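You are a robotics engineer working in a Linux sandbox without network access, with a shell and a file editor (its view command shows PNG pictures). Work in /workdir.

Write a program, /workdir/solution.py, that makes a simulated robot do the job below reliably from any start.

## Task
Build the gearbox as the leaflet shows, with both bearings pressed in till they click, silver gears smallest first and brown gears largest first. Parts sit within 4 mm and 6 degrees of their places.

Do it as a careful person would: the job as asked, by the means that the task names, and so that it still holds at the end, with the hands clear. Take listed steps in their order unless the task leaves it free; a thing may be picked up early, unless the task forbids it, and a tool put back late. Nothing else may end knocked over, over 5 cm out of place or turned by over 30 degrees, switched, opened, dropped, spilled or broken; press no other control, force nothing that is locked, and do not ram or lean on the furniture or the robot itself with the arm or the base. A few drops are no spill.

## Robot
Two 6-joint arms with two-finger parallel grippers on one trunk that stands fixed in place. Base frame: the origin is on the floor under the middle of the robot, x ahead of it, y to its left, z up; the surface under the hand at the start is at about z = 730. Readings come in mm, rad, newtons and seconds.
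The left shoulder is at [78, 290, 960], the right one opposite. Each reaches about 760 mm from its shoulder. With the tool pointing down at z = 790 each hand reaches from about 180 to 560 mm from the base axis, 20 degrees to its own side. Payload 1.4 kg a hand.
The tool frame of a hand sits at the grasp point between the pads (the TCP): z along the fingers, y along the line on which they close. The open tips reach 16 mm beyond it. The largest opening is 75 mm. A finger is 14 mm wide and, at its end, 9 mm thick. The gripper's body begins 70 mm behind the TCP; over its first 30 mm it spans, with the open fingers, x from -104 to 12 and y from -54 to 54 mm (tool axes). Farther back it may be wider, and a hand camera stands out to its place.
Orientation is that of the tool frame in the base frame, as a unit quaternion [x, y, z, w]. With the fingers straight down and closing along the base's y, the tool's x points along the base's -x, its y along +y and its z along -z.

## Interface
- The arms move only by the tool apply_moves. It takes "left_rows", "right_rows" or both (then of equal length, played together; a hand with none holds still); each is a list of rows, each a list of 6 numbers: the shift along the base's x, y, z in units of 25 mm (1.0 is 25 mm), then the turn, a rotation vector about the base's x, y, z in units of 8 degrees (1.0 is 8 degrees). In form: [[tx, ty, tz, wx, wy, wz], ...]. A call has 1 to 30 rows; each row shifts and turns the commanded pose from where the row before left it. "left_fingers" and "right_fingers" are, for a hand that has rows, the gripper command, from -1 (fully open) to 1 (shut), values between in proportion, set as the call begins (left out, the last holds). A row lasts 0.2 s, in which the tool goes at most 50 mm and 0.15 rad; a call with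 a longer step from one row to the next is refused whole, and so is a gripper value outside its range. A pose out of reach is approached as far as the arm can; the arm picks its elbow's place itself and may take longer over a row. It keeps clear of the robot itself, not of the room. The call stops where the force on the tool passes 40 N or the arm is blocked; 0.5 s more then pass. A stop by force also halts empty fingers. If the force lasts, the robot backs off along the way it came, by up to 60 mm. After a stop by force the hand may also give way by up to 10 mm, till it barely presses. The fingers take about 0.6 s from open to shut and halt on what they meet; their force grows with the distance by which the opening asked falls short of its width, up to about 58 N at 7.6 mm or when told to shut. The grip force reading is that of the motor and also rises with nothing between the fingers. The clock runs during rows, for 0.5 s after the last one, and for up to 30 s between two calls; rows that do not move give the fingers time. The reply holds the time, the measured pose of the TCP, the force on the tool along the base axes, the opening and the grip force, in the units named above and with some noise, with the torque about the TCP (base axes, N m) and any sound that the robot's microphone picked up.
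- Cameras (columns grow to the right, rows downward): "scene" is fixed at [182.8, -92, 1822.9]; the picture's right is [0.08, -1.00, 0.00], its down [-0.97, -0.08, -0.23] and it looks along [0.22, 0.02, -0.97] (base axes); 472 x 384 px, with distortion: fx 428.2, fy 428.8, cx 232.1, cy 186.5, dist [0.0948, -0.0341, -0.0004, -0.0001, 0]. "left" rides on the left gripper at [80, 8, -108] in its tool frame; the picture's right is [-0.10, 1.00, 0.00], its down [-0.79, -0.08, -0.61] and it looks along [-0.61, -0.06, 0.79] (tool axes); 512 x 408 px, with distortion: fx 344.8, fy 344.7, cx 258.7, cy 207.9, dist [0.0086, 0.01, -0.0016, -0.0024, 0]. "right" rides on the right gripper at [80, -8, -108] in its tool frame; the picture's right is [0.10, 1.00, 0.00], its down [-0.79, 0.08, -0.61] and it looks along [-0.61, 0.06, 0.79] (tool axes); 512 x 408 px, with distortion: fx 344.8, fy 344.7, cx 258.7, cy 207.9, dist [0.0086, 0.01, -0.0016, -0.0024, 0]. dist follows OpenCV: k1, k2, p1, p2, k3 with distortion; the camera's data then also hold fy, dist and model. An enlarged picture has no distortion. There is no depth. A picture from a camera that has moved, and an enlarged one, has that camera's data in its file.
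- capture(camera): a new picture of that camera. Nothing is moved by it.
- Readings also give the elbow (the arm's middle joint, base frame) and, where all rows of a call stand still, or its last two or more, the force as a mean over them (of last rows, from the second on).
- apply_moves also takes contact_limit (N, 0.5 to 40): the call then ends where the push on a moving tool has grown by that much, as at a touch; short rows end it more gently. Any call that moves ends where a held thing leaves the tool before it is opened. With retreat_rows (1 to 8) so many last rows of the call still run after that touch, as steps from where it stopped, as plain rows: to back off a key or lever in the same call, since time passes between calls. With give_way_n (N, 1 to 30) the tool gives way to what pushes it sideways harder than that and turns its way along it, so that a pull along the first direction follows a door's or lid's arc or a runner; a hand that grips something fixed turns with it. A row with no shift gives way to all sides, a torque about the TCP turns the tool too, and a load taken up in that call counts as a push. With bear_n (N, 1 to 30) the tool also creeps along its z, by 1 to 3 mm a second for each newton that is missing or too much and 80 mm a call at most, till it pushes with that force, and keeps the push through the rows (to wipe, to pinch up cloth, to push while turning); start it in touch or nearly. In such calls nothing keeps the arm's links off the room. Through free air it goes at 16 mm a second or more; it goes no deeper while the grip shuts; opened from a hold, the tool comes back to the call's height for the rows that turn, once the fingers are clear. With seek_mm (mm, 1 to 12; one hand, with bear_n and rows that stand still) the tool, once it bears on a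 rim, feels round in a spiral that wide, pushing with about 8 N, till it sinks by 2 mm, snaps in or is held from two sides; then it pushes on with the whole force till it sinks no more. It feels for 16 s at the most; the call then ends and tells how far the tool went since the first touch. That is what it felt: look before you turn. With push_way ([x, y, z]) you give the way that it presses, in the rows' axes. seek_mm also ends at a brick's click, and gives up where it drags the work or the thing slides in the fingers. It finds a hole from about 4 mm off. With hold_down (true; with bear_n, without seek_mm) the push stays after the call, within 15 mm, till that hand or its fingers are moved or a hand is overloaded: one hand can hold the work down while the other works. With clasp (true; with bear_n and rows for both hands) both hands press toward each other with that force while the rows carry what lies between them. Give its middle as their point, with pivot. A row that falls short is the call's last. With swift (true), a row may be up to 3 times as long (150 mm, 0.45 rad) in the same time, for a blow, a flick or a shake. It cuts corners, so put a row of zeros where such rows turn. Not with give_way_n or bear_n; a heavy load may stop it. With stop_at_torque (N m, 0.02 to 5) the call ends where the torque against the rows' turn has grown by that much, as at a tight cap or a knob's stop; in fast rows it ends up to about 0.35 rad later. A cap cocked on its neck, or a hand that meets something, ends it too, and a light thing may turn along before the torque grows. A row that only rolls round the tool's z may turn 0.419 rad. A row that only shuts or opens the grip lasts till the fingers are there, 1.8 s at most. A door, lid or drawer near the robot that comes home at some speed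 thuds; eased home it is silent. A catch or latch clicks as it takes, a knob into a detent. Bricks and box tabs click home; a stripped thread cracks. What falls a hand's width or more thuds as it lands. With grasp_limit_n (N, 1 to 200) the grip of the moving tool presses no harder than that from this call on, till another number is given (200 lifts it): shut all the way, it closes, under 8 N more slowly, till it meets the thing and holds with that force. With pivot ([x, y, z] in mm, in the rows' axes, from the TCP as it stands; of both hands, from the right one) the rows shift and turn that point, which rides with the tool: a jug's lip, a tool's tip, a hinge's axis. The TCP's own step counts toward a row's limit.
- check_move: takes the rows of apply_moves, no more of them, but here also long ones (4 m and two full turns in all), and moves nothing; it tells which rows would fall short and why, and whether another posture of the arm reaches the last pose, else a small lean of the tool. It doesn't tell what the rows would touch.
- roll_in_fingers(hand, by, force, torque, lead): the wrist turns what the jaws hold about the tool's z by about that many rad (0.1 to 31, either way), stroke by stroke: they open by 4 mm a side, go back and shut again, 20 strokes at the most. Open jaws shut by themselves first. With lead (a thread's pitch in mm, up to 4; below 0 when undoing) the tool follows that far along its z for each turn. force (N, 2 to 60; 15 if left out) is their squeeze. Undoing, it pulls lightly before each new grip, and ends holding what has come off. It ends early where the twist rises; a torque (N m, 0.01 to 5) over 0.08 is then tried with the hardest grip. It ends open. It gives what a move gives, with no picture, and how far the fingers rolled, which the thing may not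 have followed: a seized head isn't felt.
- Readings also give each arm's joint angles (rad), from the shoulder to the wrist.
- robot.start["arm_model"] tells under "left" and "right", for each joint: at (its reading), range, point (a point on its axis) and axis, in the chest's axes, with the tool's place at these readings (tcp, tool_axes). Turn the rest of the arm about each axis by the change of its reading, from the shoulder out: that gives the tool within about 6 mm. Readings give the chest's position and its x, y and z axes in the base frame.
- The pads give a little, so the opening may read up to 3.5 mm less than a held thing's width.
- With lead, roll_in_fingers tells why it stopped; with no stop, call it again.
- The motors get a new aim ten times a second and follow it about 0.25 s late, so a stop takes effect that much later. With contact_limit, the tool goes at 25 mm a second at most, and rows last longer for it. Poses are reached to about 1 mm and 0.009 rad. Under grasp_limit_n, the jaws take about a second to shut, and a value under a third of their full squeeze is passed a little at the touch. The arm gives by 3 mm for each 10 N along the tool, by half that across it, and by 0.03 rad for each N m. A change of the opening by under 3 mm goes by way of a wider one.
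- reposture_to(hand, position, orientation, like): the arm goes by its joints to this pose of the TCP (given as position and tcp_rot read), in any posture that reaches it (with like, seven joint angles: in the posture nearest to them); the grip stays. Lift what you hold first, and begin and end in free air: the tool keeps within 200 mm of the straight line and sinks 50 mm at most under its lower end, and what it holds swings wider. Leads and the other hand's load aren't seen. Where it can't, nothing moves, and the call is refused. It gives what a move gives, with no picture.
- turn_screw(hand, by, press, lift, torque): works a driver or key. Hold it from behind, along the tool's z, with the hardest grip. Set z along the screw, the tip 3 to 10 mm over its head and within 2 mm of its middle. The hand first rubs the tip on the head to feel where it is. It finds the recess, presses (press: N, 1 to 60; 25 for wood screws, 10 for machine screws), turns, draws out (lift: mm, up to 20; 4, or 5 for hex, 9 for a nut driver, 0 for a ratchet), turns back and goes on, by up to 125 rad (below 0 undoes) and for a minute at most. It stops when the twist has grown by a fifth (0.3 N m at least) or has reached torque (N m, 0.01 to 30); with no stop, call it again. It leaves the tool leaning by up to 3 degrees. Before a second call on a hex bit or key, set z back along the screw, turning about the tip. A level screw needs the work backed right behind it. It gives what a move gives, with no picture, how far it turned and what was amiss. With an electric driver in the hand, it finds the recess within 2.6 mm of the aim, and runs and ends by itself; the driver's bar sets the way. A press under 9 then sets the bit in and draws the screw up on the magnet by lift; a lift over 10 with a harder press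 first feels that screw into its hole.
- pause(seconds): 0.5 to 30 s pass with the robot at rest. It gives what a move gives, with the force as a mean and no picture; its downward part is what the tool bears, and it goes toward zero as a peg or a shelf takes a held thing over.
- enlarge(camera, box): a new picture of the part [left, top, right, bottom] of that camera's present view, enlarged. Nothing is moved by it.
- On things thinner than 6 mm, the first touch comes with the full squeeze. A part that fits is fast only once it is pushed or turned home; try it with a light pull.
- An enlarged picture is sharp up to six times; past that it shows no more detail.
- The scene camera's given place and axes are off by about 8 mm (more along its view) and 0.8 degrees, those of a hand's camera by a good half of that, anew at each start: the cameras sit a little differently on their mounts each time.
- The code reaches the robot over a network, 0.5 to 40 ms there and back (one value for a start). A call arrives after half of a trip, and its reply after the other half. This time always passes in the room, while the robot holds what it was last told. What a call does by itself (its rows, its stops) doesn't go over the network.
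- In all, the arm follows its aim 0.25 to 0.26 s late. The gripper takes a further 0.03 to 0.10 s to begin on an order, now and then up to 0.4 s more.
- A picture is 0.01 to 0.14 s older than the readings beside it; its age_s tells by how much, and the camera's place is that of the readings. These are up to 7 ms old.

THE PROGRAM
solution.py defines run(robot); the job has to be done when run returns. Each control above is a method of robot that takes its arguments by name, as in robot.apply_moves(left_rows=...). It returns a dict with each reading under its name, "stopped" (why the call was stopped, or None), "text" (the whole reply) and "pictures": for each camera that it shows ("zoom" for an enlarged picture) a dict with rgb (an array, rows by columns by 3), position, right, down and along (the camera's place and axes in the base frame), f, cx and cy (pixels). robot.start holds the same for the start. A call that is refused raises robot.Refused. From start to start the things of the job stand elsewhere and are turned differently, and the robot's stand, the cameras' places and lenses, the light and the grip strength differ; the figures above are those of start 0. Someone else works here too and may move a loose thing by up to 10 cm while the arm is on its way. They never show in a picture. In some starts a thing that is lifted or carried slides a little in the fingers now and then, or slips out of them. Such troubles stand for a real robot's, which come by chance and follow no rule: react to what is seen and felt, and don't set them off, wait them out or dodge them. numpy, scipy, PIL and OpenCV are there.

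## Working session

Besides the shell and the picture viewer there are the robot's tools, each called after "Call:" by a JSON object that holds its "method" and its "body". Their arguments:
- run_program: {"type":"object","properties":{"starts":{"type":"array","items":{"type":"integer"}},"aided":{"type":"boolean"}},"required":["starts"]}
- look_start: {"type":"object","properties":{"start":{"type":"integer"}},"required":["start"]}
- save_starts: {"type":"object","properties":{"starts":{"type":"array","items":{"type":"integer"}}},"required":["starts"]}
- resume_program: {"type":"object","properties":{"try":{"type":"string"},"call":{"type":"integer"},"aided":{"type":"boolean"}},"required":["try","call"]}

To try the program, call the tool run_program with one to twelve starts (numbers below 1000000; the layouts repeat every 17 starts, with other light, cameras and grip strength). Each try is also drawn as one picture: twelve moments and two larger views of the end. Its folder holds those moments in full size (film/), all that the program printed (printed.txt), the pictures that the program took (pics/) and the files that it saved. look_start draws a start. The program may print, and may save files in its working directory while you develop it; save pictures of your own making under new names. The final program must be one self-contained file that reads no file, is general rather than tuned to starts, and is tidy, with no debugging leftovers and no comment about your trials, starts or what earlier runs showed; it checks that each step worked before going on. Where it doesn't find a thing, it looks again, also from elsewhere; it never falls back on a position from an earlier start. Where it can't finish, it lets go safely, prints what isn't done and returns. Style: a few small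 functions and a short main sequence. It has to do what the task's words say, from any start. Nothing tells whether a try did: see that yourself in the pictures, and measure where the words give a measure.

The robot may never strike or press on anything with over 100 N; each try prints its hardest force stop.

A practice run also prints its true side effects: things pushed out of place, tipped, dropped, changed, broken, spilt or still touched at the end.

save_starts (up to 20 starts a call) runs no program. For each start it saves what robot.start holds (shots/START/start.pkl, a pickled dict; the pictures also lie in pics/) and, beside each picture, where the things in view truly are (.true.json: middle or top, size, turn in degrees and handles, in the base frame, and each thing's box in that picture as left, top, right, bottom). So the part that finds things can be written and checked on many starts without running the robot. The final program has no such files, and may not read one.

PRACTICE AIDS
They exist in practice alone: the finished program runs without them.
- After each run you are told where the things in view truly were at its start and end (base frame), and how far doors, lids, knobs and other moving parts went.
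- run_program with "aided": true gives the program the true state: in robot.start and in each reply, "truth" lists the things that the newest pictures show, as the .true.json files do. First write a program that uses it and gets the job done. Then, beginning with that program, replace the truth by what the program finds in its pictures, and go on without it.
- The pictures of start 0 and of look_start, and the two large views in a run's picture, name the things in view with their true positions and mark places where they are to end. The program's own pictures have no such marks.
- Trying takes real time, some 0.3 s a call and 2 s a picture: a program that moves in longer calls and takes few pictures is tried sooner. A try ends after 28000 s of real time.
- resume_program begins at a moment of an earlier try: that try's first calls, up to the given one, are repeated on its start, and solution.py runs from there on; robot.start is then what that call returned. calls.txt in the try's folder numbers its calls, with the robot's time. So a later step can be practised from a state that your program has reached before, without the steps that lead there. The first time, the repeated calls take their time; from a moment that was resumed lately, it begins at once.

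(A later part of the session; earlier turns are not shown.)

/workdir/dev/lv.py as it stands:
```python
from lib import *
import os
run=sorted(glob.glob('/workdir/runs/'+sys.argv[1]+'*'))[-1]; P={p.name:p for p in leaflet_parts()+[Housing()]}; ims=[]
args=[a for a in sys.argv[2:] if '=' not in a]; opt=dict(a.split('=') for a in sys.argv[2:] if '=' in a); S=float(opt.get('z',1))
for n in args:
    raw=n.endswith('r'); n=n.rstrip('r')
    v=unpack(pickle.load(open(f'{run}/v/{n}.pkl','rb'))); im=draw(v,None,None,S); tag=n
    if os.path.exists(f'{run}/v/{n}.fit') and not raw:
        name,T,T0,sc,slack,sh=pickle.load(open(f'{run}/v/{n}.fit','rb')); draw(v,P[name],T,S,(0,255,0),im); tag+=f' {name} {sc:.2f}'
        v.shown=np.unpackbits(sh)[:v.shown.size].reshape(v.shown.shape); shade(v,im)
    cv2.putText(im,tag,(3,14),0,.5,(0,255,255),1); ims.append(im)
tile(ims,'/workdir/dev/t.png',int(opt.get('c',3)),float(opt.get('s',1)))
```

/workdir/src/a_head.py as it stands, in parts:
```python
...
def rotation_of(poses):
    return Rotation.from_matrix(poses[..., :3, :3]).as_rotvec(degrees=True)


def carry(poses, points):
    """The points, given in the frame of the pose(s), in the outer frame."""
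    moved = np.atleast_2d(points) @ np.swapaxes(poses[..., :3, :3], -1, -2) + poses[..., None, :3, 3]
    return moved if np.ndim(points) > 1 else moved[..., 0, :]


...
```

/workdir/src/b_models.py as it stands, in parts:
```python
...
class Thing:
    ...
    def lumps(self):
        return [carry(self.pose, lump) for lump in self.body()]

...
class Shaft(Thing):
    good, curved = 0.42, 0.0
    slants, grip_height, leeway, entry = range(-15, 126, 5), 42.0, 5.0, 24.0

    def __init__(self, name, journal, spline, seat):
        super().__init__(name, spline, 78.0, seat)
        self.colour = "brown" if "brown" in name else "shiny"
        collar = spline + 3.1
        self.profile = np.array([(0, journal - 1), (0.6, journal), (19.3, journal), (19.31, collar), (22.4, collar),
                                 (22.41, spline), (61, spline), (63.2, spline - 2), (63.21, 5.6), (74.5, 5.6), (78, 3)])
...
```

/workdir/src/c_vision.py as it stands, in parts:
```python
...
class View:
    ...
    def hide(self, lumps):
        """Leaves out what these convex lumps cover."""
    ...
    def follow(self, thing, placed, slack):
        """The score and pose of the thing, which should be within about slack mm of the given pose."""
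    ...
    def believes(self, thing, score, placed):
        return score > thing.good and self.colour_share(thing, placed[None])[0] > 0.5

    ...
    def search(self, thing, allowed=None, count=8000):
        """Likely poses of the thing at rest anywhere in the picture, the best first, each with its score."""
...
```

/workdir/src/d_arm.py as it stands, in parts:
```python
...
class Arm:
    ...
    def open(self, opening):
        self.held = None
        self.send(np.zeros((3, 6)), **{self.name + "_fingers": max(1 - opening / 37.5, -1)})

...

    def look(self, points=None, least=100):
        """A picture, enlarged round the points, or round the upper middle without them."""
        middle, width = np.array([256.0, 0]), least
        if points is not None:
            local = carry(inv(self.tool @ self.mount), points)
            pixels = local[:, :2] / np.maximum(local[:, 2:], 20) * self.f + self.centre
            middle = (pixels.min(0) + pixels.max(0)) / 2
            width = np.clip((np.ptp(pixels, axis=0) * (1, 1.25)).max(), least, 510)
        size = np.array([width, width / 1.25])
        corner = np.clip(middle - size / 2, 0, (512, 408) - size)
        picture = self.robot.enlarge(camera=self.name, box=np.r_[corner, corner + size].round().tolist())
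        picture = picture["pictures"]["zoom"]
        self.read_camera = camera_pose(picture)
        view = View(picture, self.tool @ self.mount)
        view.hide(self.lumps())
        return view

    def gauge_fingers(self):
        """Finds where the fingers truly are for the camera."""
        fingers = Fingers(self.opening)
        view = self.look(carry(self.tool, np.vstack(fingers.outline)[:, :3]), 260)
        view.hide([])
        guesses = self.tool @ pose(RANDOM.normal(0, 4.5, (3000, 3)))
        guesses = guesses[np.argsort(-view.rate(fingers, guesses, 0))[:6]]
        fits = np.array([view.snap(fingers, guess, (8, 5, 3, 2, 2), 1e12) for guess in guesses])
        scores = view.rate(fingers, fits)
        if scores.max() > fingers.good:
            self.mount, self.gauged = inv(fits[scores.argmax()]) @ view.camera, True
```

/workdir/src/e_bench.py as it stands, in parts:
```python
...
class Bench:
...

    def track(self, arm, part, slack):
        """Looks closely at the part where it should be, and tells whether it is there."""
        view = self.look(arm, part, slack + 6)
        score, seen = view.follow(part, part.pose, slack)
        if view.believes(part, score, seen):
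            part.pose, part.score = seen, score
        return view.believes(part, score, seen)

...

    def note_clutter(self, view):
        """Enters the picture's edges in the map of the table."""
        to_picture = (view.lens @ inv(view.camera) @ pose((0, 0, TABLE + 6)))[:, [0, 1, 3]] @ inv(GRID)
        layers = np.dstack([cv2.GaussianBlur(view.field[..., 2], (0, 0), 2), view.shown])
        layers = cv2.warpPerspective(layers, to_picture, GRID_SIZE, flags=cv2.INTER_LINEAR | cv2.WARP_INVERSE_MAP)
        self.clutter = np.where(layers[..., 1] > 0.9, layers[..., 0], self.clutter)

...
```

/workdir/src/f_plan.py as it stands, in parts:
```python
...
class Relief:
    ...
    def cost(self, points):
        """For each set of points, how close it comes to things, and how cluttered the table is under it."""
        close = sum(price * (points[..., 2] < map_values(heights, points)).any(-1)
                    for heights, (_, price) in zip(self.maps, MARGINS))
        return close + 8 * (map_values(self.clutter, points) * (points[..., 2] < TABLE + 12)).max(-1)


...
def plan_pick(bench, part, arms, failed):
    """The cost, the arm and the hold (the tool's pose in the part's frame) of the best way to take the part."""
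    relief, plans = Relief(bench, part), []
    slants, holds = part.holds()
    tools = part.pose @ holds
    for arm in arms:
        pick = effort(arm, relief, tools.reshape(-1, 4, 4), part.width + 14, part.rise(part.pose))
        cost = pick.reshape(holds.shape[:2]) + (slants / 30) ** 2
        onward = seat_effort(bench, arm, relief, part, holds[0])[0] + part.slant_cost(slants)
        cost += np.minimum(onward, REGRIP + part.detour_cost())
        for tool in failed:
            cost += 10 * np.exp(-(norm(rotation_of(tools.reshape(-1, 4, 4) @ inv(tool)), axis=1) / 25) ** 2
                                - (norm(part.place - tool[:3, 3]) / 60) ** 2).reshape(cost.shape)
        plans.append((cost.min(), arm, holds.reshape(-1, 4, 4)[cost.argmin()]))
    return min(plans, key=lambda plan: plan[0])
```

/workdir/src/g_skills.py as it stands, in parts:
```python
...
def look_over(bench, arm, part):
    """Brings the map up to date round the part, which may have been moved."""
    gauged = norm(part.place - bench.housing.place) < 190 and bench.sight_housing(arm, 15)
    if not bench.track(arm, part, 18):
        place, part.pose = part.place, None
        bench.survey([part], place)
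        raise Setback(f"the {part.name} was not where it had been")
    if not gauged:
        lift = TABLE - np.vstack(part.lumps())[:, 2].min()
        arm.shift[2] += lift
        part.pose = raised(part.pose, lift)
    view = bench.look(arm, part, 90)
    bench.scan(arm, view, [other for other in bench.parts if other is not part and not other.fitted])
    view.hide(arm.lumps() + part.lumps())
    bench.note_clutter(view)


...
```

```bash
cd /workdir && grep -v "rows.*) *->" runs/015_start13/log.txt | cut -c1-260 | awk '/== survey/{s=1} {if(!(s&&/rows/&&!/limit/)) print}' | head -120
```

```text
   3.5   r rows 14 [-106.9 -314.7   16.1   -0.5    0.3  -45.7]  -> [ 203.9 -443.5  998.2] F [ 2.2 -0.9  1.2] w 75.0 s0.45 
   5.6   l rows 8 [  6.8 -47.2  -6.1  -2.9  -9.5 -40.6]  -> [312.   84.4 995.9] F [ 1.5 -2.8  0.5] w 75.0 s0.00 
  10.6   l rows 5 [ 65.4 -84.2 -63.1  -1.3   0.2  -3.9]  -> [373.2  -4.4 934.9] F [-3.   2.1 -0.7] w 75.0 s0.00 
  10.6   see#3 housing 0.75 c1.0 [416.9 -59.9 751.3] d [-3.4 -3.4  1.3] tilt 0.3
  16.8   l rows 22 [-174.4  444.5   65.4   -0.8    9.4   89.6]  -> [206.7 439.4 998.5] F [1.5 1.1 0.6] w 75.0 s0.48 
  20.6   r rows 16 [120.3 317.   19.4  -0.4  -8.9  79.5]  -> [ 320.9 -126.  1018.5] F [-2.2 -2.6 -1.8] w 75.0 s0.21 
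  23.6   r rows 4 [ 63.5  48.5 -84.6  -2.    3.6   0.1]  -> [385.4 -89.2 934.8] F [-4.  -2.1 -0.7] w 75.0 s0.00 
  23.6   see#6 housing 0.76 c1.0 [421.8 -60.4 749.3] d [ 1.4 -3.9 -0.7] tilt 0.4
  23.6 == survey
  33.1   see#8 small silver gear 0.92 c1.0 [312.3  -2.8 730.4] d [ 0.8 -2.2 -5.3] tilt 0.8
  33.1   see#9 silver shaft 0.72 c1.0 [429.5  79.8 765.6] d [-2.2  0.8  3.3] tilt 0.8
  39.4   see#11 large bearing 0.90 c1.0 [347.2 209.8 744.9] d [0.1 0.1 0.9] tilt 0.8
  44.4   see#13 large silver gear 0.75 c1.0 [607.  153.5 733.6] d [ 2.3 -0.6 -2.5] tilt 0.7
  44.4   see#14 brown shaft 0.34 c0.1 [663.4  69.6 739.9] d [ 14.1 -11.4 -17.6] tilt 69.0
  49.2   see#16 medium brown gear 0.80 c1.0 [644.7 267.5 731.5] d [ 3.8  0.3 -4.2] tilt 0.4
  49.2   see#17 brown shaft 0.78 c1.0 [681.5  76.6 764. ] d [-1.7  1.4  1.5] tilt 0.2
  54.5   see#19 large brown gear 0.80 c1.0 [598.1 -13.4 737.1] d [ 0.9 -0.7 -0.9] tilt 0.2
  68.6   see#22 small brown gear 0.81 c1.0 [ 515.6 -126.1  733. ] d [-3.6 -1.1  4.3] tilt 0.5
  73.0   see#24 bridge 0.94 c0.9 [ 382.6 -295.   735.7] d [-0.1 -0.   0.2] tilt 1.4
  79.5   see#27 medium silver gear 0.77 c1.0 [ 716.3 -232.7  732.1] d [ 5.5  2.  -4.8] tilt 1.4
  95.1   see#31 small bearing 0.88 c1.0 [285.4  87.4 733.3] d [ 1.7  0.3 -4.6] tilt 1.9
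  95.1  map small bearing [285  87 733] 0.99; large bearing [347 210 745] 0.98; silver shaft [430  80 766] 0.72; brown shaft [681  77 764] 0.78; large brown gear [598 -13 737] 0.80; small silver gear [312  -3 730] 0.92; medium brown gear [645 268 731] 0.80; me
  95.1 == install small bearing calls 70
  95.1 == pick small bearing calls 70
  95.1  plan small bearing cost 1.9 right slant 0 pitch 2 head 133 at [285.4  87.4 733.3]
 110.4   see#32 small bearing 0.90 c1.0 [281.1  91.4 735.7] d [-4.3  4.   2.4] tilt 1.8
 110.4   see#34 silver shaft 0.34 c0.8 [291.4  85.3 779.8] d [-0.7  0.9 -3.2] tilt 7.0
 110.4   see#35 silver shaft 0.29 c1.0 [281.8  41.1 778.9] d [ 0.6 -2.7 -0.6] tilt 9.3
 110.4   see#36 silver shaft 0.20 c1.0 [252.5  79.5 735.4] d [0.4 0.1 0.3] tilt 84.8
 110.4  plan small bearing cost 2.4 right slant 5 pitch 5 head 39 at [281.1  91.4 734.4]
 119.1   see#37 small bearing 0.71 c1.0 [288.8  84.2 739.8] d [ 7.7 -7.2  5.3] tilt 3.4
 127.1   r rows 21 [  7.   -3.7 -91.9   2.    5.3  -1.2] {'contact_limit': 14} -> [289.   79.6 767.6] F [-3.  -3.7  0.7] w 42.1 s0.00 
 127.1   see#38 small bearing 0.66 c1.0 [289.6  86.5 732.8] d [ 0.8  2.2 -7. ] tilt 1.0
 128.4   r rows 3 [ 0.4  4.9 -7.6  0.9 -3.3  1. ] {'contact_limit': 14} -> [288.2  85.4 758.6] F [1.7 2.3 0.2] w 42.1 s0.00 
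 128.4   see#39 small bearing 0.65 c1.0 [288.3  86.9 733.6] d [-1.3  0.4  0.8] tilt 0.8
 129.3   r rows 1 [ 0.5  0.5  2.4 -0.1 -0.8  0. ] {'contact_limit': 14} -> [288.4  83.9 760.4] F [ 2.6  3.2 -1.3] w 42.1 s0.00 
 129.3   see#40 small bearing 0.65 c1.0 [289.4  88.4 734.8] d [1.1 1.5 1.2] tilt 1.1
 129.3 PRINT lost sight of the small bearing
 132.2 == pick small bearing calls 92
 132.2  plan small bearing cost 4.6 right slant 0 pitch 1 head 84 at [288.3  86.9 733.6]
 136.8   see#41 small bearing 0.98 c1.0 [284.3  87.4 734.1] d [-4.1  0.6  0.5] tilt 0.6
 136.8   see#43 silver shaft 0.28 c0.9 [280.5  77.  780.4] d [-0.3 -2.   3.5] tilt 8.2
 136.8   see#44 silver shaft 0.26 c1.0 [258.8 308.9 747.7] d [ 0.3 -5.9  4.6] tilt 84.3
 136.8   see#45 silver shaft 0.27 c0.8 [283.2  60.9 780.3] d [ 0.2  0.9 -3.9] tilt 1.9
 136.8   see#46 silver shaft 0.28 c1.0 [257.5 331.4 744.1] d [0.1 5.3 0.6] tilt 83.4
 136.8  plan small bearing cost 2.9 right slant 5 pitch 5 head -37 at [284.3  87.4 734.1]
 147.6   see#47 small bearing 0.73 c1.0 [284.3  79.1 734. ] d [ 0.  -8.4 -0.2] tilt 0.6
 154.8   r rows 22 [  8.1  -3.4 -94.3   1.2   1.1  -1.1] {'contact_limit': 14} -> [287.   78.9 765.4] F [-1.1 -0.6  0.9] w 42.1 s0.24 
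 154.8   see#48 small bearing 0.70 c1.0 [284.6  78.  734.1] d [ 0.4 -1.1  0.2] tilt 3.6
 156.0   r rows 2 [-4.8 -1.2 -3.3  3.   0.8  0.5] {'contact_limit': 14} -> [281.5  74.8 757.6] F [ 0.6  3.4 -1.3] w 42.1 s0.22 
 156.0   see#49 small bearing 0.66 c1.0 [284.6  79.7 734.1] d [-0.   1.7 -0. ] tilt 0.9
 156.9   r rows 1 [ 1.3  2.7  3.  -1.6 -0.7  0.3] {'contact_limit': 14} -> [282.4  84.9 767. ] F [-1.7 -3.2  1.4] w 42.1 s0.23 
 156.9   see#50 small bearing 0.63 c1.0 [283.3  79.1 732.4] d [-1.3 -0.6 -1.7] tilt 0.6
 156.9 PRINT lost sight of the small bearing
 159.5 == pick small bearing calls 113
 159.5  plan small bearing cost 1.8 left slant 0 pitch 1 head -128 at [284.6  79.7 734.1]
 176.0   see#51 small bearing 0.88 c1.0 [286.9  89.5 730.4] d [ 2.3  9.9 -3.7] tilt 3.8
 176.0   see#53 silver shaft 0.42 c0.9 [290.3  92.8 777.6] d [ 0.1 -0.4 -1.3] tilt 3.3
 176.0   see#54 silver shaft 0.44 c0.9 [270.7  75.2 729.9] d [ -2.2  -1.6 -13.1] tilt 112.8
 176.0  plan small bearing cost 8.2 left slant 10 pitch 14 head -132 at [286.9  89.5 734.9]
 181.7   see#55 small bearing 0.76 c1.0 [288.7  90.  741.8] d [1.8 0.4 6.9] tilt 0.9
 188.8   l rows 20 [-12.3 -11.9 -87.6   2.4  -3.1  -0. ] {'contact_limit': 14} -> [288.2  90.4 771.9] F [0.1 1.2 1.1] w 41.7 s0.14 
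 188.8   see#56 small bearing 0.63 c1.0 [286.8  87.3 736.9] d [-1.9 -2.7 -4.9] tilt 2.6
 188.8 PRINT lost sight of the small bearing
 191.4 END real 136 cpu 39 calls 130 fitted 0 housing [420.4 -56.5 730. ]
```

```bash
cd /workdir/dev && python3 lv.py 015 32 33 37 38 40 41 53 54 56
```

```text
(no output)
```

View /workdir/dev/t.png

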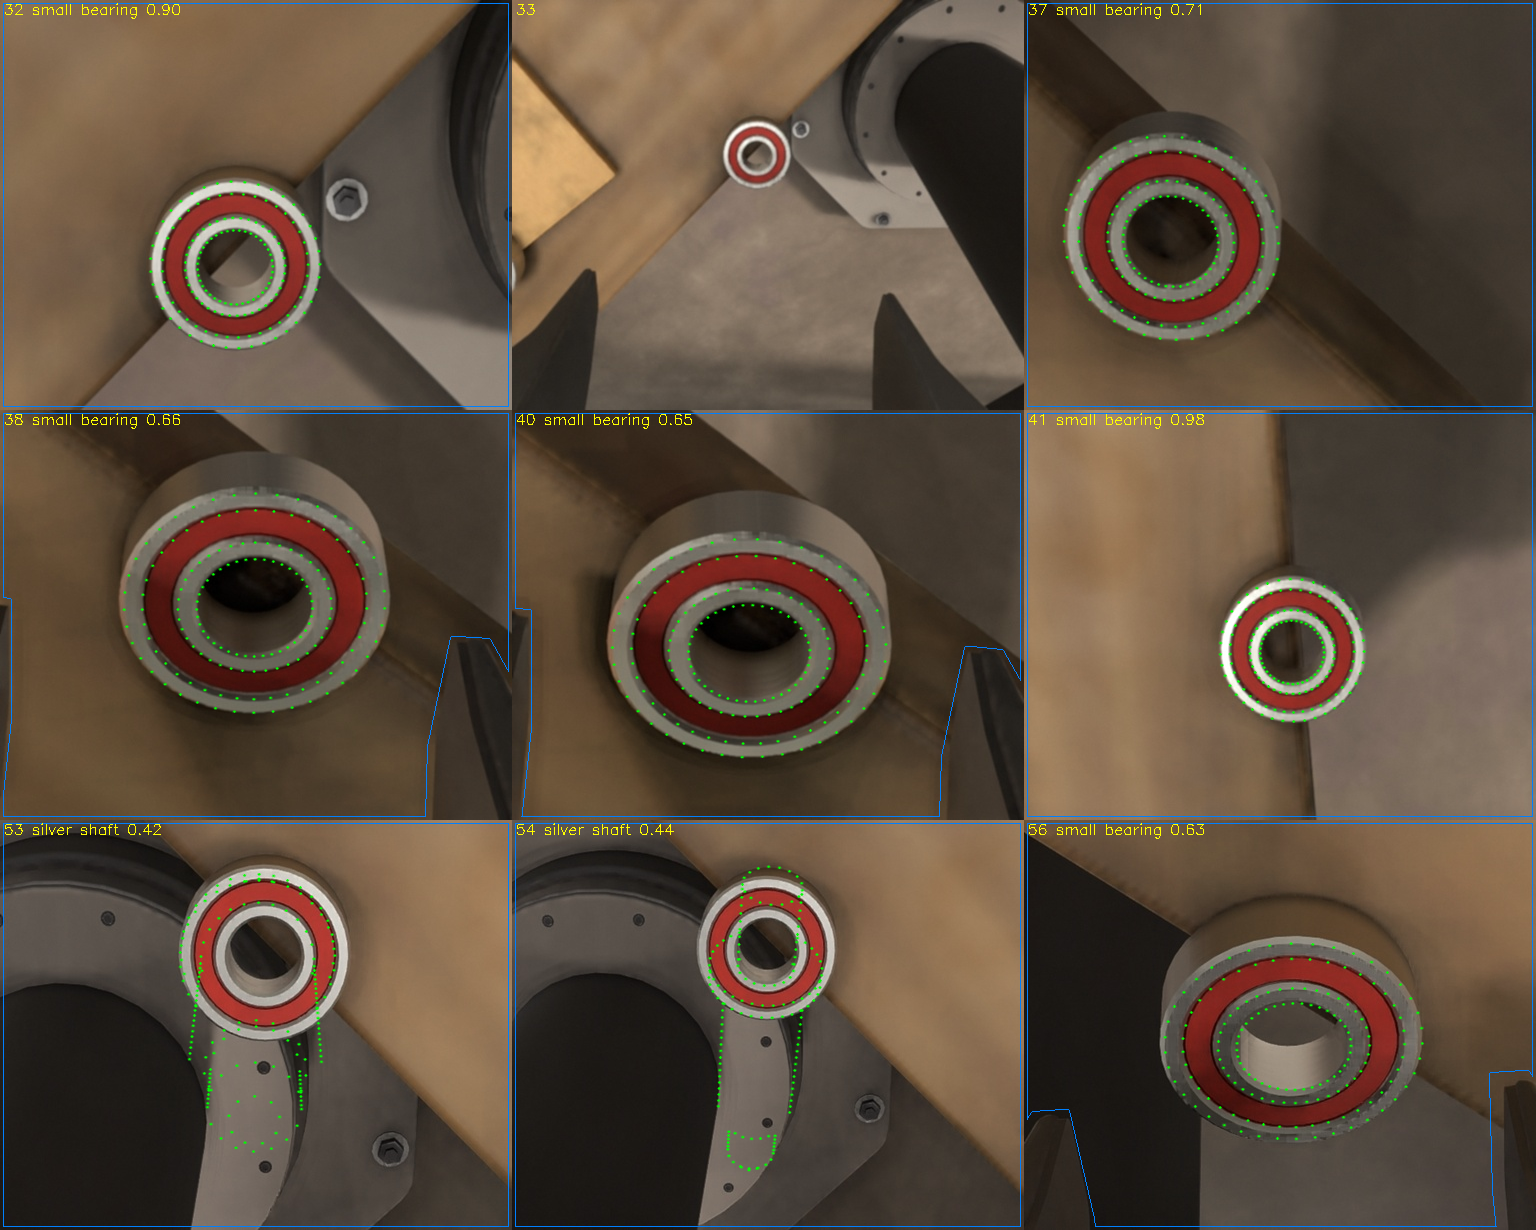

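```bash
cd /workdir/src && python3 - <<'E'
s=open('d_arm.py').read()
s=s.replace('''    def look(self, points=None, least=100):
        """A picture, enlarged round the points, or round the upper middle without them."""
        middle, width = np.array([256.0, 0]), least
''','''    def look(self, points=None, width=100):
        """A picture of at least that width, enlarged round the points or else round the upper middle."""
        middle = np.array([256.0, 0])
''').replace('''            width = np.clip((np.ptp(pixels, axis=0) * (1, 1.25)).max(), least, 510)
''','''            width = min(max(*np.ptp(pixels, axis=0) * (1, 1.25), width, 512 * self.f / DETAIL / local[:, 2].mean()), 510)
''').replace("TIPS = ","DETAIL = 4.5                # pixels to the mm, at the most\nTIPS = ")
s=s.replace("view = self.look(carry(self.tool, np.vstack(fingers.outline)[:, :3]), 260)","view = self.look(carry(self.tool, np.vstack(fingers.outline)[:, :3]))")
open('d_arm.py','w').write(s)
s=open('e_bench.py').read()
a=s.index("    def track("); b=s.index("    def note_clutter")
s=s[:a]+'''    def track(self, arm, part, slack, grace=0.13):
        """Looks closely at the part where it should be, and tells whether it is there."""
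        view = self.look(arm, part, slack + 6)
        score, seen = view.follow(part, part.pose, slack)
        if view.believes(part, score + grace, seen):
            part.pose, part.score = seen, score
            return True
        return False

    def scan(self, arm, view, parts):
        """Searches the picture for these parts. A find at a new place is checked from close up."""
        finds = [(score, part, seen) for part in parts for score, seen in view.search(part, self.in_reach)]
        for score, part, seen in sorted(finds, key=lambda find: -find[0]):
            middle, before = carry(seen, part.middle), part.pose
            rivals = [other for other in self.parts if other is not part and other.pose is not None
                      and norm(other.place - middle) < other.radius + part.radius - 3]
            same = before is not None and norm(part.place - middle) < 30
            if part not in parts or any(rival.score > score for rival in rivals):
                continue
            if before is not None and not same and score < max(part.good, part.score - 0.1):
                continue
            part.pose = seen
            if same or self.track(arm, part, 3, 0):
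                parts = [other for other in parts if other is not part]
                for rival in rivals:
                    rival.pose = rival.pose if rival.fitted else None
            else:
                part.pose = before

'''+s[b:]
open('e_bench.py','w').write(s)
s=open('b_models.py').read().replace("good, curved = 0.42, 0.0","good, curved = 0.48, 0.0"); open('b_models.py','w').write(s)
s=open('g_skills.py').read()
s=s.replace('''    bench.scan(arm, view, [other for other in bench.parts if other is not part and not other.fitted])
    view.hide(arm.lumps() + part.lumps())
''','''    view.hide(arm.lumps() + part.lumps())
    bench.scan(arm, view, [other for other in bench.parts if other is not part and not other.fitted])
''')
open('g_skills.py','w').write(s)
s=open('f_plan.py').read()
s=s.replace('''        for tool in failed:''','''        cost += norm(rotation_of(tools.reshape(-1, 4, 4) @ inv(arm.tool)), axis=1).reshape(cost.shape) / 60
        for tool in failed:''')
open('f_plan.py','w').write(s)
E
cd ../dev && python3 mk.py x_log.py; cat > lg.sh <<'E'
#!/bin/bash
# lg.sh RUN [from-pattern] [lines]: the log without free-air moves
f=$(ls -d /workdir/runs/$1* | tail -1)/log.txt
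awk -v p="${2:-== install}" 'index($0,p){s=1} s&&!(/ rows /&&!/\{/&&!/stop/)' $f | sed -e "s/{'contact_limit': \([0-9]*\)}/L\1/" -e 's/  */ /g' -e 's/\[ /[/g' | cut -c1-230 | head -${3:-100}
E
chmod +x lg.sh
```

```text
1177 lines
```

Call:
{"method": "run_program", "body": {"starts": [13]}}

```text
start 13: the program ran to its end; ended at 336 s after 242 calls; force stops 0; side effects: gb shaft in is still touched; picture: runs/016_start13/film.png
truly, at the start (base frame, mm): silver gear shaft middle [433.0, 76.0, 769.0], turned 151.0 degrees; small silver gear middle [315.0, 0.0, 736.0], turned -7.0 degrees; medium silver gear middle [718.0, -234.0, 736.0], turned -99.0 degrees; large silver gear middle [604.0, 148.0, 740.0], turned -20.0 degrees; brown gear shaft middle [675.0, 78.0, 769.0], turned -100.0 degrees; large brown gear middle [596.0, -10.0, 740.0], turned -52.0 degrees; medium brown gear middle [647.0, 267.0, 736.0], turned -106.0 degrees; small brown gear middle [520.0, -136.0, 736.0], turned 86.0 degrees; shaft bridge middle [389.0, -289.0, 736.0], turned 125.0 degrees; small red-sealed bearing middle [291.0, 87.0, 734.0], turned -126.0 degrees; large red-sealed bearing middle [350.0, 209.0, 744.0], turned -104.0 degrees; shaft block middle [417.0, 182.0, 742.0], turned -100.0 degrees; long gear tray middle [596.0, -55.0, 735.0], turned -90.0 degrees; black spring cap middle [490.0, 410.0, 739.0], turned -90.0 degrees
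truly, at the end (base frame, mm): silver gear shaft middle [406.0, -20.0, 888.0], turned 169.0 degrees; small silver gear middle [315.0, 0.0, 736.0], turned -7.0 degrees; medium silver gear middle [718.0, -234.0, 736.0], turned -99.0 degrees; large silver gear middle [604.0, 148.0, 740.0], turned -20.0 degrees; brown gear shaft middle [675.0, 78.0, 769.0], turned -100.0 degrees; large brown gear middle [596.0, -10.0, 740.0], turned -52.0 degrees; medium brown gear middle [647.0, 267.0, 736.0], turned -106.0 degrees; small brown gear middle [520.0, -136.0, 736.0], turned 86.0 degrees; shaft bridge middle [389.0, -289.0, 736.0], turned 125.0 degrees; small red-sealed bearing middle [425.0, -33.0, 760.0], turned 165.0 degrees; large red-sealed bearing middle [425.0, -76.0, 758.0], turned 98.0 degrees; long gear tray middle [596.0, -55.0, 735.0], turned -90.0 degrees; shaft block middle [417.0, 182.0, 742.0], turned -100.0 degrees; cork clutch disc middle [418.0, -485.0, 744.0], turned -90.0 degrees; cork clutch disc middle [418.0, -629.0, 744.0], turned -76.0 degrees; ribbed drain board middle [490.0, -557.0, 736.0], turned -90.0 degrees
```

```bash
cd /workdir && dev/lg.sh 016 "== install" 130
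```

```text
 99.0 == install small bearing calls 69
 99.0 == pick small bearing calls 69
 99.0 plan small bearing cost 3.1 left slant 5 pitch 6 head -72 at [286.4 89. 735.4]
 104.5 see#31 small bearing 0.97 c1.0 [286.8 89.9 733.8] d [0.4 0.9 -1.6] tilt 1.5
 104.5 plan small bearing cost 2.7 left slant 5 pitch 3 head -51 at [286.8 89.9 734.4]
 110.8 see#33 small bearing 0.99 c1.0 [288.7 84.9 733.6] d [1.9 -5. -0.8] tilt 0.8
 114.1 l rows 3 [0. 0. 0. 0. 0. 0.] {'left_fingers': -0.1200000000000001} -> [288.3 92.4 857.7] F [-0.5 1.3 -0.1] w 41.9 s0.00 
 119.8 l rows 22 [0.3 -7.4 -95.7 -1.3 0.8 1.1] L14 -> [289. 86.9 758.3] F [-0.7 0.4 0.3] w 41.9 s0.00 
 119.8 see#34 small bearing 0.74 c1.0 [287.2 84.4 735.8] d [-1.5 -0.5 2.2] tilt 2.1
 120.7 l rows 1 [-0.7 -0.7 3.1 -0.2 1.3 0.3] L14 -> [290.2 84.7 758.8] F [-2. 1.2 0.7] w 41.9 s0.00 
 120.7 see#35 small bearing 0.77 c1.0 [286.9 84.2 734.2] d [-0.3 -0.2 -1.6] tilt 1.2
 121.7 l rows 1 [-1.7 0.2 1.2 0.8 -1. -0.1] L14 -> [286.4 85.4 758.6] F [1.8 -1.8 -2.4] w 41.9 s0.00 
 121.7 see#36 small bearing 0.79 c1.0 [286.8 84. 735. ] d [-0.2 -0.2 0.8] tilt 0.6
 121.7 steer off 2.08
 123.7 l rows 3 [0. 0. -12.5 -0. 0. 0. ] L14 -> [286.8 87.4 749.7] F [-0.2 0.6 0.9] w 41.9 s0.00 
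 123.7 see#37 small bearing 0.80 c1.0 [288.9 83.8 732.6] d [2.1 -0.2 -2.4] tilt 2.7
 124.7 l rows 1 [1.8 -1.6 -1.3 0. 0. -0. ] L14 -> [287.7 85.8 748.5] F [-1.4 1. 0.7] w 41.9 s0.00 
 124.7 see#38 small bearing 0.76 c1.0 [288.2 84.7 733.1] d [-0.7 1. 0.5] tilt 1.8
 126.5 l rows 5 [0. 0. 0. 0. 0. 0.] {'left_fingers': 1} -> [288.1 85.6 748.2] F [-0.7 -0.4 1.5] w 26.4 s0.00 
 130.0 see#39 small bearing 0.74 c1.0 [284.5 87.1 847.8] d [0.1 0.5 0. ] tilt 1.5
 130.0 hold small bearing [-0.6 0.4 16.3] axis [-2.7 -1.3] w 26.4
 130.0 == place left small bearing calls 92
 134.9 see#40 small bearing 0.80 c1.0 [421.2 -23.2 850. ] d [0.1 0.1 0.3] tilt 1.4
 134.9 hold small bearing [-0.5 0.4 16. ] axis [-3. -2.] w 26.4
 134.9 see#41 housing 0.84 c1.0 [422. -50.6 750.7] d [-1.1 5. 0.7] tilt 0.5
 141.4 l rows 17 [1. -6. -72.2 -0.9 1.1 -2.6] L14 -> [423.5 -35.5 788.9] F [-3.2 3.5 -0.4] w 26.4 s0.51 
 141.4 see#42 housing 0.74 c1.0 [423.3 -57.9 749.9] d [0.1 -2.4 -0.1] tilt 0.1
 142.3 l rows 1 [0.8 -0.8 -3.7 -0.5 -0.3 0. ] L14 -> [423.6 -33. 787.3] F [-0.4 -0.2 1.1] w 26.4 s0.48 
 142.3 see#43 housing 0.75 c1.0 [423.4 -56.4 750.8] d [0.2 -0.8 0.8] tilt 0.0
 142.3 steer off 0.94
 143.7 l rows 3 [0. 0. -13. -0. 0. -0.] L15 -> [424.6 -32.9 776.8] F [0.2 0. 2.9] w 26.4 s0.49 
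 143.7 see#44 housing 0.73 c1.0 [424.2 -54.5 749.1] d [1.1 1.1 -0.9] tilt 0.1
 145.1 l rows 3 [0. 0. 0. 0. 0. 0.] {'left_fingers': 0.040000000000000036} -> [421.8 -32.2 776.4] F [1.9 -3.1 7.3] w 36.1 s0.45 
 147.6 see#45 housing 0.79 c1.0 [424.9 -53. 751.6] d [1.8 2.6 1.6] tilt 0.1
 147.6 see#46 small bearing 0.96 c1.0 [422.1 -34.1 761.1] d [1.1 -1.1 0.5] tilt 2.1
 147.6 MISFIT small bearing [-0.1 -0.2 1.1] 2.0728054471308313
 147.6 == press small bearing calls 108
 163.2 see#47 housing 0.79 c1.0 [420.9 -62.4 750.2] d [-2.2 -6.8 0.2] tilt 0.5
 163.2 see#48 small bearing 0.96 c1.0 [421.8 -33.9 761.4] d [-0.3 0.3 0.4] tilt 0.8
 163.2 MISFIT small bearing [0.1 0.1 1.4] 0.8297507894010318
 167.1 r rows 3 [0. 0. 0. 0. 0. 0.] {'right_fingers': 0.5146666666666666} -> [418.2 -29.8 851.4] F [0.8 1.2 -0.3] w 17.9 s0.00 
 170.6 r rows 14 [3.9 -4.1 -61.9 0.2 1.5 0.7] L14 -> [427.2 -33.9 793.2] F [-1.1 0.2 1.4] w 17.9 s0.00 
 170.6 see#49 small bearing 0.84 c1.0 [422.5 -36.3 762.4] d [0.7 -2.5 1. ] tilt 3.3
 171.7 r rows 2 [-4.8 -2.5 -3.1 0.2 3.5 1.1] L14 -> [423.5 -34.6 788.3] F [-4. -2.2 0.3] w 17.9 s0.00 
 171.7 see#50 small bearing 0.79 c1.0 [421. -33.5 763.5] d [-1.5 2.9 1.1] tilt 0.8
 172.6 r rows 1 [-2.7 -0.6 2.2 0. -1.7 0.2] L14 -> [416.7 -36.7 787.6] F [3.1 1.8 -0.2] w 17.9 s0.00 
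 172.6 see#51 small bearing 0.80 c1.0 [421.3 -32.7 763. ] d [0.2 0.8 -0.5] tilt 3.5
 173.8 r rows 3 [3.2 3.3 2.9 -2. -6.4 -0.3] L14 -> [416.7 -34.2 791.2] F [4. 2.3 -1.2] w 17.9 s0.00 
 173.8 see#52 small bearing 0.71 c1.0 [424.3 -33.4 761.4] d [3. -0.7 -1.6] tilt 3.0
 174.8 r rows 1 [2.2 -0. -1. -0.8 0.6 -0.8] L14 -> [424. -31.1 794.2] F [-3.6 -2. 1.3] w 17.9 s0.00 
 174.8 see#53 small bearing 0.80 c1.0 [421.4 -33.7 762. ] d [-2.9 -0.3 0.6] tilt 2.6
 176.1 r rows 3 [-3.4 -4.3 -5.2 1.4 6.7 -0.6] L14 -> [421.5 -35.6 788.6] F [-3. -1.7 0.1] w 17.9 s0.00 
 176.1 see#54 small bearing 0.76 c1.0 [421.8 -35.5 763. ] d [0.4 -1.8 1. ] tilt 1.1
 176.1 steer off 2.52
 178.0 r rows 5 [0. 0. -20. 0. -0. 0.] L10 -> [418.2 -37. 782. ] F [-1.6 -0.4 1.6] w 17.9 s0.00 stopped in row 5 (right hand): the force on the tool changed by as much as was asked; the commanded pose now lies on the row's line, a
 181.5 r rows 15 [0. 0. 0. 0. 0. 0.] {'bear_n': 30, 'push_way': [0, 0, -1]} -> [415.5 -37. 773.6] F [-0.2 -5.4 28.1] w 17.7 s0.00 
 183.9 see#55 housing 0.79 c1.0 [422.6 -56.1 750.5] d [-0.6 -0.6 0.5] tilt 0.3
 183.9 see#56 small bearing 0.98 c1.0 [421.7 -33.8 760.5] d [-0.1 1.7 -2.5] tilt 1.1
 183.9 MISFIT small bearing [0. 0.2 0.5] 1.1181975595791909
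 183.9 == install large bearing calls 134
 183.9 == pick large bearing calls 134
 183.9 plan large bearing cost 5.4 left slant 20 pitch 21 head 71 at [350.9 209.9 742.6]
 194.1 see#57 large bearing 0.84 c1.0 [351.3 200.4 740.9] d [0.4 -9.5 -1.7] tilt 1.3
 194.1 plan large bearing cost 5.6 left slant 20 pitch 21 head 74 at [351.3 200.4 736.4]
 199.7 see#59 large bearing 0.84 c1.0 [350.4 201.8 736.8] d [-0.8 1.4 0.3] tilt 1.1
 202.2 l rows 3 [0. 0. 0. 0. 0. 0.] {'left_fingers': -0.43999999999999995} -> [347.7 177.3 858.3] F [-1.4 1.4 -0.3] w 54.4 s0.48 
 207.7 l rows 21 [2. 21.6 -91.1 -0.6 1. -0.2] L14 -> [349.1 197.2 766.7] F [-2.5 1.1 1.1] w 54.4 s0.35 
 207.7 see#60 large bearing 0.76 c1.0 [353.5 200.2 735.2] d [3.1 -1.6 -1.5] tilt 1.3
 207.7 steer off 1.25
 209.2 l rows 4 [0. 0. -14.7 -0. 0. 0. ] L14 -> [350.4 198. 752.3] F [0.3 0.1 1.3] w 54.4 s0.34 
 209.2 see#61 large bearing 0.81 c1.0 [351.6 199.8 735.2] d [-1.9 -0.4 -0. ] tilt 1.3
 211.1 l rows 5 [0. 0. 0. 0. 0. 0.] {'left_fingers': 1} -> [350.8 197.5 752. ] F [-1.5 0.3 2.9] w 39.0 s0.33 
 214.0 see#62 large bearing 0.80 c1.0 [346.2 176.5 850.2] d [-0.2 0.7 -0. ] tilt 1.7
 214.0 hold large bearing [3.2 0.4 17.6] axis [-19.4 0.6] w 39.0
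 214.0 == place left large bearing calls 152
 222.3 see#63 large bearing 0.79 c1.0 [420.3 -54.2 851.1] d [-0.1 0.6 0.5] tilt 4.4
 222.3 hold large bearing [3.7 0.5 16.9] axis [-19.8 0.5] w 39.0
 222.3 see#64 housing 0.83 c1.0 [419.2 -61.4 744.8] d [-4. -5.8 -5.2] tilt 0.3
 229.0 l rows 19 [0.4 -27. -77.4 -4.4 1.5 -2.9] L14 -> [421.9 -73.3 792.7] F [-3.9 4.1 -0.1] w 39.0 s0.06 
 229.0 see#65 housing 0.73 c1.0 [421.1 -55. 750.5] d [-2. 0.5 0.5] tilt 0.2
 230.1 l rows 1 [0.4 -1.5 -3.8 -0.6 -0.3 -0.1] L14 -> [424.2 -76.8 788.1] F [-0.2 -0.6 0.1] w 39.0 s0.03 
 230.1 see#66 housing 0.68 c1.0 [423.6 -55.8 750.1] d [0.5 -0.2 0.1] tilt 0.2
 230.1 steer off 1.01
 231.7 l rows 4 [0. 0. -17. 0. 0. -0.] L15 -> [423.4 -76.9 776.8] F [1.2 0.9 7.3] w 39.0 s0.00 
 231.7 see#67 housing 0.65 c1.0 [422.8 -56.6 748.9] d [-0.3 -1.1 -1.1] tilt 0.1
 233.1 l rows 3 [0. 0. 0. 0. 0. 0.] {'left_fingers': -0.28} -> [425.5 -76.5 777.1] F [3.2 0.2 9.4] w 47.8 s0.00 
 235.6 see#68 housing 0.76 c1.0 [427.4 -51.7 752.6] d [4.2 3.9 2.6] tilt 0.2
 235.6 see#69 large bearing 0.98 c1.0 [423.9 -77.5 759.3] d [-2.6 1.3 -0.9] tilt 0.2
 235.6 MISFIT large bearing [-0.1 -0.4 1.3] 0.18059441960352898
 235.6 == press large bearing calls 168
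 248.9 see#70 housing 0.72 c1.0 [425.2 -47.3 748.1] d [2.1 8.2 -1.9] tilt 0.9
 248.9 see#71 large bearing 0.97 c1.0 [424.3 -77. 759.3] d [0.4 0.6 0.1] tilt 0.6
 248.9 MISFIT large bearing [-0.3 0.1 1.3] 0.621176618085491
 251.8 r rows 3 [0. 0. 0. 0. 0. 0.] {'right_fingers': 0.30666666666666664} -> [423.8 -75.6 859.9] F [-2. -1.7 -0.1] w 25.8 s0.04 
 255.6 r rows 16 [0.4 -1.2 -70.6 -0.4 -0.5 1.5] L14 -> [423.5 -78.4 793.8] F [0.7 0.5 1.2] w 25.8 s0.00 
 255.6 see#72 large bearing 0.69 c1.0 [423.7 -77.7 761.1] d [-0.6 -0.7 1.7] tilt 1.6
 256.7 r rows 1 [1.4 0.5 -1.4 -0.7 -0.6 0.2] L14 -> [424.4 -76.8 790.4] F [0.1 -0.1 1.2] w 25.8 s0.00 
 256.7 see#73 large bearing 0.69 c1.0 [423.1 -76.6 759.9] d [-0.6 1.1 -1.2] tilt 0.9
 256.7 steer off 1.23
 258.7 r rows 5 [0. 0. -20. -0. -0. -0.] L10 -> [425.8 -76.3 782.4] F [-3. -2.6 0.9] w 25.8 s0.00 stopped in row 5 (right hand): the force on the tool changed by as much as was asked; the commanded pose now lies on the row's line,
 262.2 r rows 15 [0. 0. 0. 0. 0. 0.] {'bear_n': 30, 'push_way': [0, 0, -1]} -> [422.9 -79.2 775.8] F [-0.3 1.1 29.6] w 25.8 s0.00 
 264.6 see#74 housing 0.77 c1.0 [421.3 -55.5 751.5] d [-1.8 0. 1.5] tilt 0.2
 264.6 see#75 large bearing 0.95 c1.0 [424.5 -77.3 758.6] d [1.4 -0.6 -1.3] tilt 1.1
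 264.6 MISFIT large bearing [-0.1 -0.2 0.6] 1.0663943839947319
 264.6 == install silver shaft calls 185
 264.6 == pick silver shaft calls 185
 264.6 plan silver shaft cost 0.4 left slant 0 pitch 1 head 43 at [431.5 80.3 765. ]
 277.4 see#76 housing 0.66 c1.0 [433.1 -61.6 744.4] d [10. -6. -5.6] tilt 1.5
 277.4 see#77 silver shaft 0.58 c1.0 [426.7 76.3 768.9] d [-4.8 -4. 3.9] tilt 1.4
 277.4 plan silver shaft cost 1.7 left slant 10 pitch 9 head 40 at [426.7 76.3 768.9]
 283.4 see#79 silver shaft 0.55 c1.0 [424.5 78.2 768.1] d [-2.1 1.9 -0.8] tilt 0.5
 285.9 l rows 3 [0. 0. 0. 0. 0. 0.] {'left_fingers': 0.17866666666666664} -> [428.7 79.6 857.9] F [1.9 0.2 1.2] w 31.0 s0.00 
 287.7 l rows 6 [-3.5 -1. -26.6 -0.8 1.8 -1.1] L14 -> [424.3 78.1 832. ] F [-1.3 0.5 0.9] w 31.0 s0.00 
 287.7 see#80 silver shaft 0.54 c1.0 [424.7 78.5 767.8] d [0.2 0.3 -0.3] tilt 0.3
 289.4 l rows 1 [-0. 1.3 -0.2 -0.3 -0.1 -0.1] L14 -> [425.1 79.7 831.1] F [2.4 -1.3 0.5] w 31.0 s0.00 
 289.4 see#81 silver shaft 0.59 c1.0 [425.5 78.1 768.8] d [0.8 -0.4 1. ] tilt 0.6
 289.4 steer off 0.80
 292.9 l rows 10 [0. 0. -44.1 -0. 0. -0. ] L14 -> [424.1 81.4 787.6] F [1.6 0. 1. ] w 31.0 s0.00 
 292.9 see#82 silver shaft 0.65 c1.0 [426.9 77.2 769.3] d [1.4 -0.9 0.4] tilt 0.3
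 294.8 l rows 5 [0. 0. 0. 0. 0. 0.] {'left_fingers': 1} -> [423.4 79.7 787. ] F [0.9 -0.1 2.3] w 15.3 s0.00 
 299.0 see#83 silver shaft 0.55 c1.0 [425.8 89.4 883.7] d [1.6 1. -3.8] tilt 0.6
 299.0 hold silver shaft [-4.3 -0.3 19.9] axis [10. -0.6] w 15.3
 299.0 == place left silver shaft calls 206
 304.0 see#84 silver shaft 0.53 c1.0 [415.1 -10.4 879.6] d [0.6 1.1 -3.3] tilt 1.4
 304.0 hold silver shaft [-6.1 -0.1 23. ] axis [9.1 0.5] w 15.3
 304.0 see#85 housing 0.83 c1.0 [415.8 -54.7 750.3] d [-7.3 0.9 0.3] tilt 0.4
 310.7 l rows 16 [1.2 -23.8 -63.5 1.2 1.2 1. ] L14 -> [419.5 -35. 843.2] F [-1.7 1.6 -0.7] w 15.3 s0.39 
 310.7 see#86 housing 0.84 c1.0 [423.6 -56. 751.9] d [0.5 -0.4 1.9] tilt 0.6
 311.9 l rows 2 [1. 0.5 -6. 0.1 0.2 0.1] L14 -> [420.5 -35.3 835.7] F [-4.2 2.9 -0.9] w 15.3 s0.40 
 311.9 see#87 housing 0.83 c1.0 [422.7 -54.1 749.8] d [-0.5 1.4 -0.2] tilt 0.1
```

```bash
cd /workdir && grep -i -n "click\|sound\|heard" runs/016_start13/log.txt runs/016_start13/calls.txt | cut -c1-600 | head; ls runs/016_start13; grep -n "bear_n" runs/016_start13/calls.txt | cut -c1-400; grep "stopped" runs/016_start13/log.txt | cut -c100-700; dev/lg.sh 016 "see#87" 40
```

```text
runs/016_start13/log.txt:102: 178.0   r rows 5 [  0.   0. -20.   0.  -0.   0.] {'contact_limit': 10} -> [418.2 -37.  782. ] F [-1.6 -0.4  1.6] w 17.9 s0.00 stopped in row 5 (right hand): the force on the tool changed by as much as was asked; the commanded pose now lies on the row's line, as far along as the tool got heard: snap
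runs/016_start13/log.txt:159: 258.7   r rows 5 [  0.   0. -20.  -0.  -0.  -0.] {'contact_limit': 10} -> [425.8 -76.3 782.4] F [-3.  -2.6  0.9] w 25.8 s0.00 stopped in row 5 (right hand): the force on the tool changed by as much as was asked; the commanded pose now lies on the row's line, as far along as the tool got heard: snap
calls.txt
clutter.png
film
film.png
log.txt
pics
printed.txt
solution.py
v
1.6 -0.4  1.6] w 17.9 s0.00 stopped in row 5 (right hand): the force on the tool changed by as much as was asked; the commanded pose now lies on the row's line, as far along as the tool got heard: snap
3.  -2.6  0.9] w 25.8 s0.00 stopped in row 5 (right hand): the force on the tool changed by as much as was asked; the commanded pose now lies on the row's line, as far along as the tool got heard: snap
.6 1.9 4.5] w 15.3 s0.29 stopped in row 7 (left hand): the force on the tool changed by as much as was asked; the commanded pose now lies on the row's line, as far along as the tool got
 311.9 see#87 housing 0.83 c1.0 [422.7 -54.1 749.8] d [-0.5 1.4 -0.2] tilt 0.1
 313.8 l rows 1 [-0.1 1.3 -1.5 0. 0.2 0.1] L14 -> [422.3 -39.7 829.1] F [-4.5 3.6 -1.3] w 15.3 s0.45 
 313.8 see#88 housing 0.84 c1.0 [424. -57.4 749.6] d [0.9 -1.8 -0.4] tilt 0.1
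 314.7 l rows 1 [-0.7 1.6 2.8 -0. 0.1 0.1] L14 -> [421.6 -37.4 829.9] F [2. -0.4 -0.5] w 15.3 s0.46 
 314.7 see#89 housing 0.83 c1.0 [423.6 -55. 750.7] d [0.5 0.5 0.7] tilt 0.1
 315.8 l rows 1 [-0.6 1.7 2.9 -0.1 0.1 0.1] L14 -> [419.8 -35. 828.7] F [3.8 -2.8 -1.5] w 15.3 s0.41 
 315.8 see#90 housing 0.84 c1.0 [424.2 -53.6 750.7] d [1.1 1.9 0.7] tilt 0.1
 316.8 l rows 1 [0.5 1. 3.7 -0.3 -0.2 0. ] L14 -> [419.3 -35.4 833.4] F [4.3 -3.1 -2.1] w 15.3 s0.40 
 316.8 see#91 housing 0.85 c1.0 [421.9 -54.8 749.9] d [-1.2 0.8 -0.1] tilt 0.0
 316.8 steer off 1.37
 319.1 l rows 7 [0. 0. -28. 0. -0. 0.] L15 -> [420.3 -36.4 818.3] F [3.8 1.9 12.4] w 15.3 s0.31 
 319.1 see#92 housing 0.84 c1.0 [421.7 -58.5 747. ] d [-1.4 -2.9 -3. ] tilt 0.4
 320.9 l rows 5 [0. 0. 20.1 0. -0. -0. ] L14 -> [422.2 -34.4 828.1] F [-0.4 1.1 -1.6] w 15.3 s0.34 
 320.9 see#93 housing 0.83 c1.0 [425. -55.1 753.6] d [1.9 0.5 3.6] tilt 0.2
 322.1 l rows 2 [-0.5 0.1 5.7 0.5 -0. -0.3] L14 -> [420.4 -36.3 833.2] F [-2.9 1.3 -0.6] w 15.3 s0.39 
 322.1 see#94 housing 0.84 c1.0 [421.2 -54.7 748. ] d [-2. 0.8 -2. ] tilt 0.1
 323.0 l rows 1 [-1.9 1. -0.9 0.5 0.1 -0.3] L14 -> [420. -33.4 832.4] F [1.5 -0.2 -1.7] w 15.3 s0.38 
 323.0 see#95 housing 0.81 c1.0 [424.6 -55.9 750.4] d [1.5 -0.3 0.4] tilt 0.2
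 324.0 l rows 1 [1.4 -0.9 1.9 -0.1 -0.4 -0.2] L14 -> [418.3 -36.2 833.9] F [1.6 -1.5 -2.2] w 15.3 s0.40 
 324.0 see#96 housing 0.81 c1.0 [421.9 -56.3 750. ] d [-1.2 -0.7 0. ] tilt 0.1
 324.0 steer off 1.33
 326.5 l rows 7 [0. 0. -28. 0. 0. -0.] L15 -> [417.6 -34.7 821.2] F [0.6 1.9 4.5] w 15.3 s0.29 stopped in row 7 (left hand): the force on the tool changed by as much as was asked; the commanded pose now lies on the row's line, as 
 326.5 see#97 housing 0.83 c1.0 [423.7 -56.9 749.4] d [0.6 -1.3 -0.6] tilt 0.2
 329.0 l rows 4 [0. 0. 17.1 -0. 0. 0. ] L14 -> [419.7 -32.8 838.1] F [4.9 -2.3 -1.1] w 15.3 s0.40 
 329.0 see#98 housing 0.83 c1.0 [423.5 -53.1 750.5] d [0.4 2.4 0.5] tilt 0.2
 329.0 steer off 0.99
 331.1 l rows 7 [0. 0. -28. -0. 0. 0.] L15 -> [416.2 -33.8 819.5] F [3.3 0.4 9.1] w 15.3 s0.26 
 331.1 see#99 housing 0.83 c1.0 [422.9 -55.5 748.5] d [-0.2 0.1 -1.5] tilt 0.2
 332.8 l rows 5 [0. 0. 18.8 0. -0. 0. ] L14 -> [420. -33.4 827.8] F [3.4 -2.1 -2.9] w 15.3 s0.32 
 332.8 PRINT the silver shaft did not go in
 335.5 END real 249 cpu 57 calls 242 fitted 2 housing [423.1 -55.6 730. ]
```

```bash
cd /workdir/dev && python3 lv.py 016 39 44 51 53 63 82 83 84 87
```

```text
(no output)
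```

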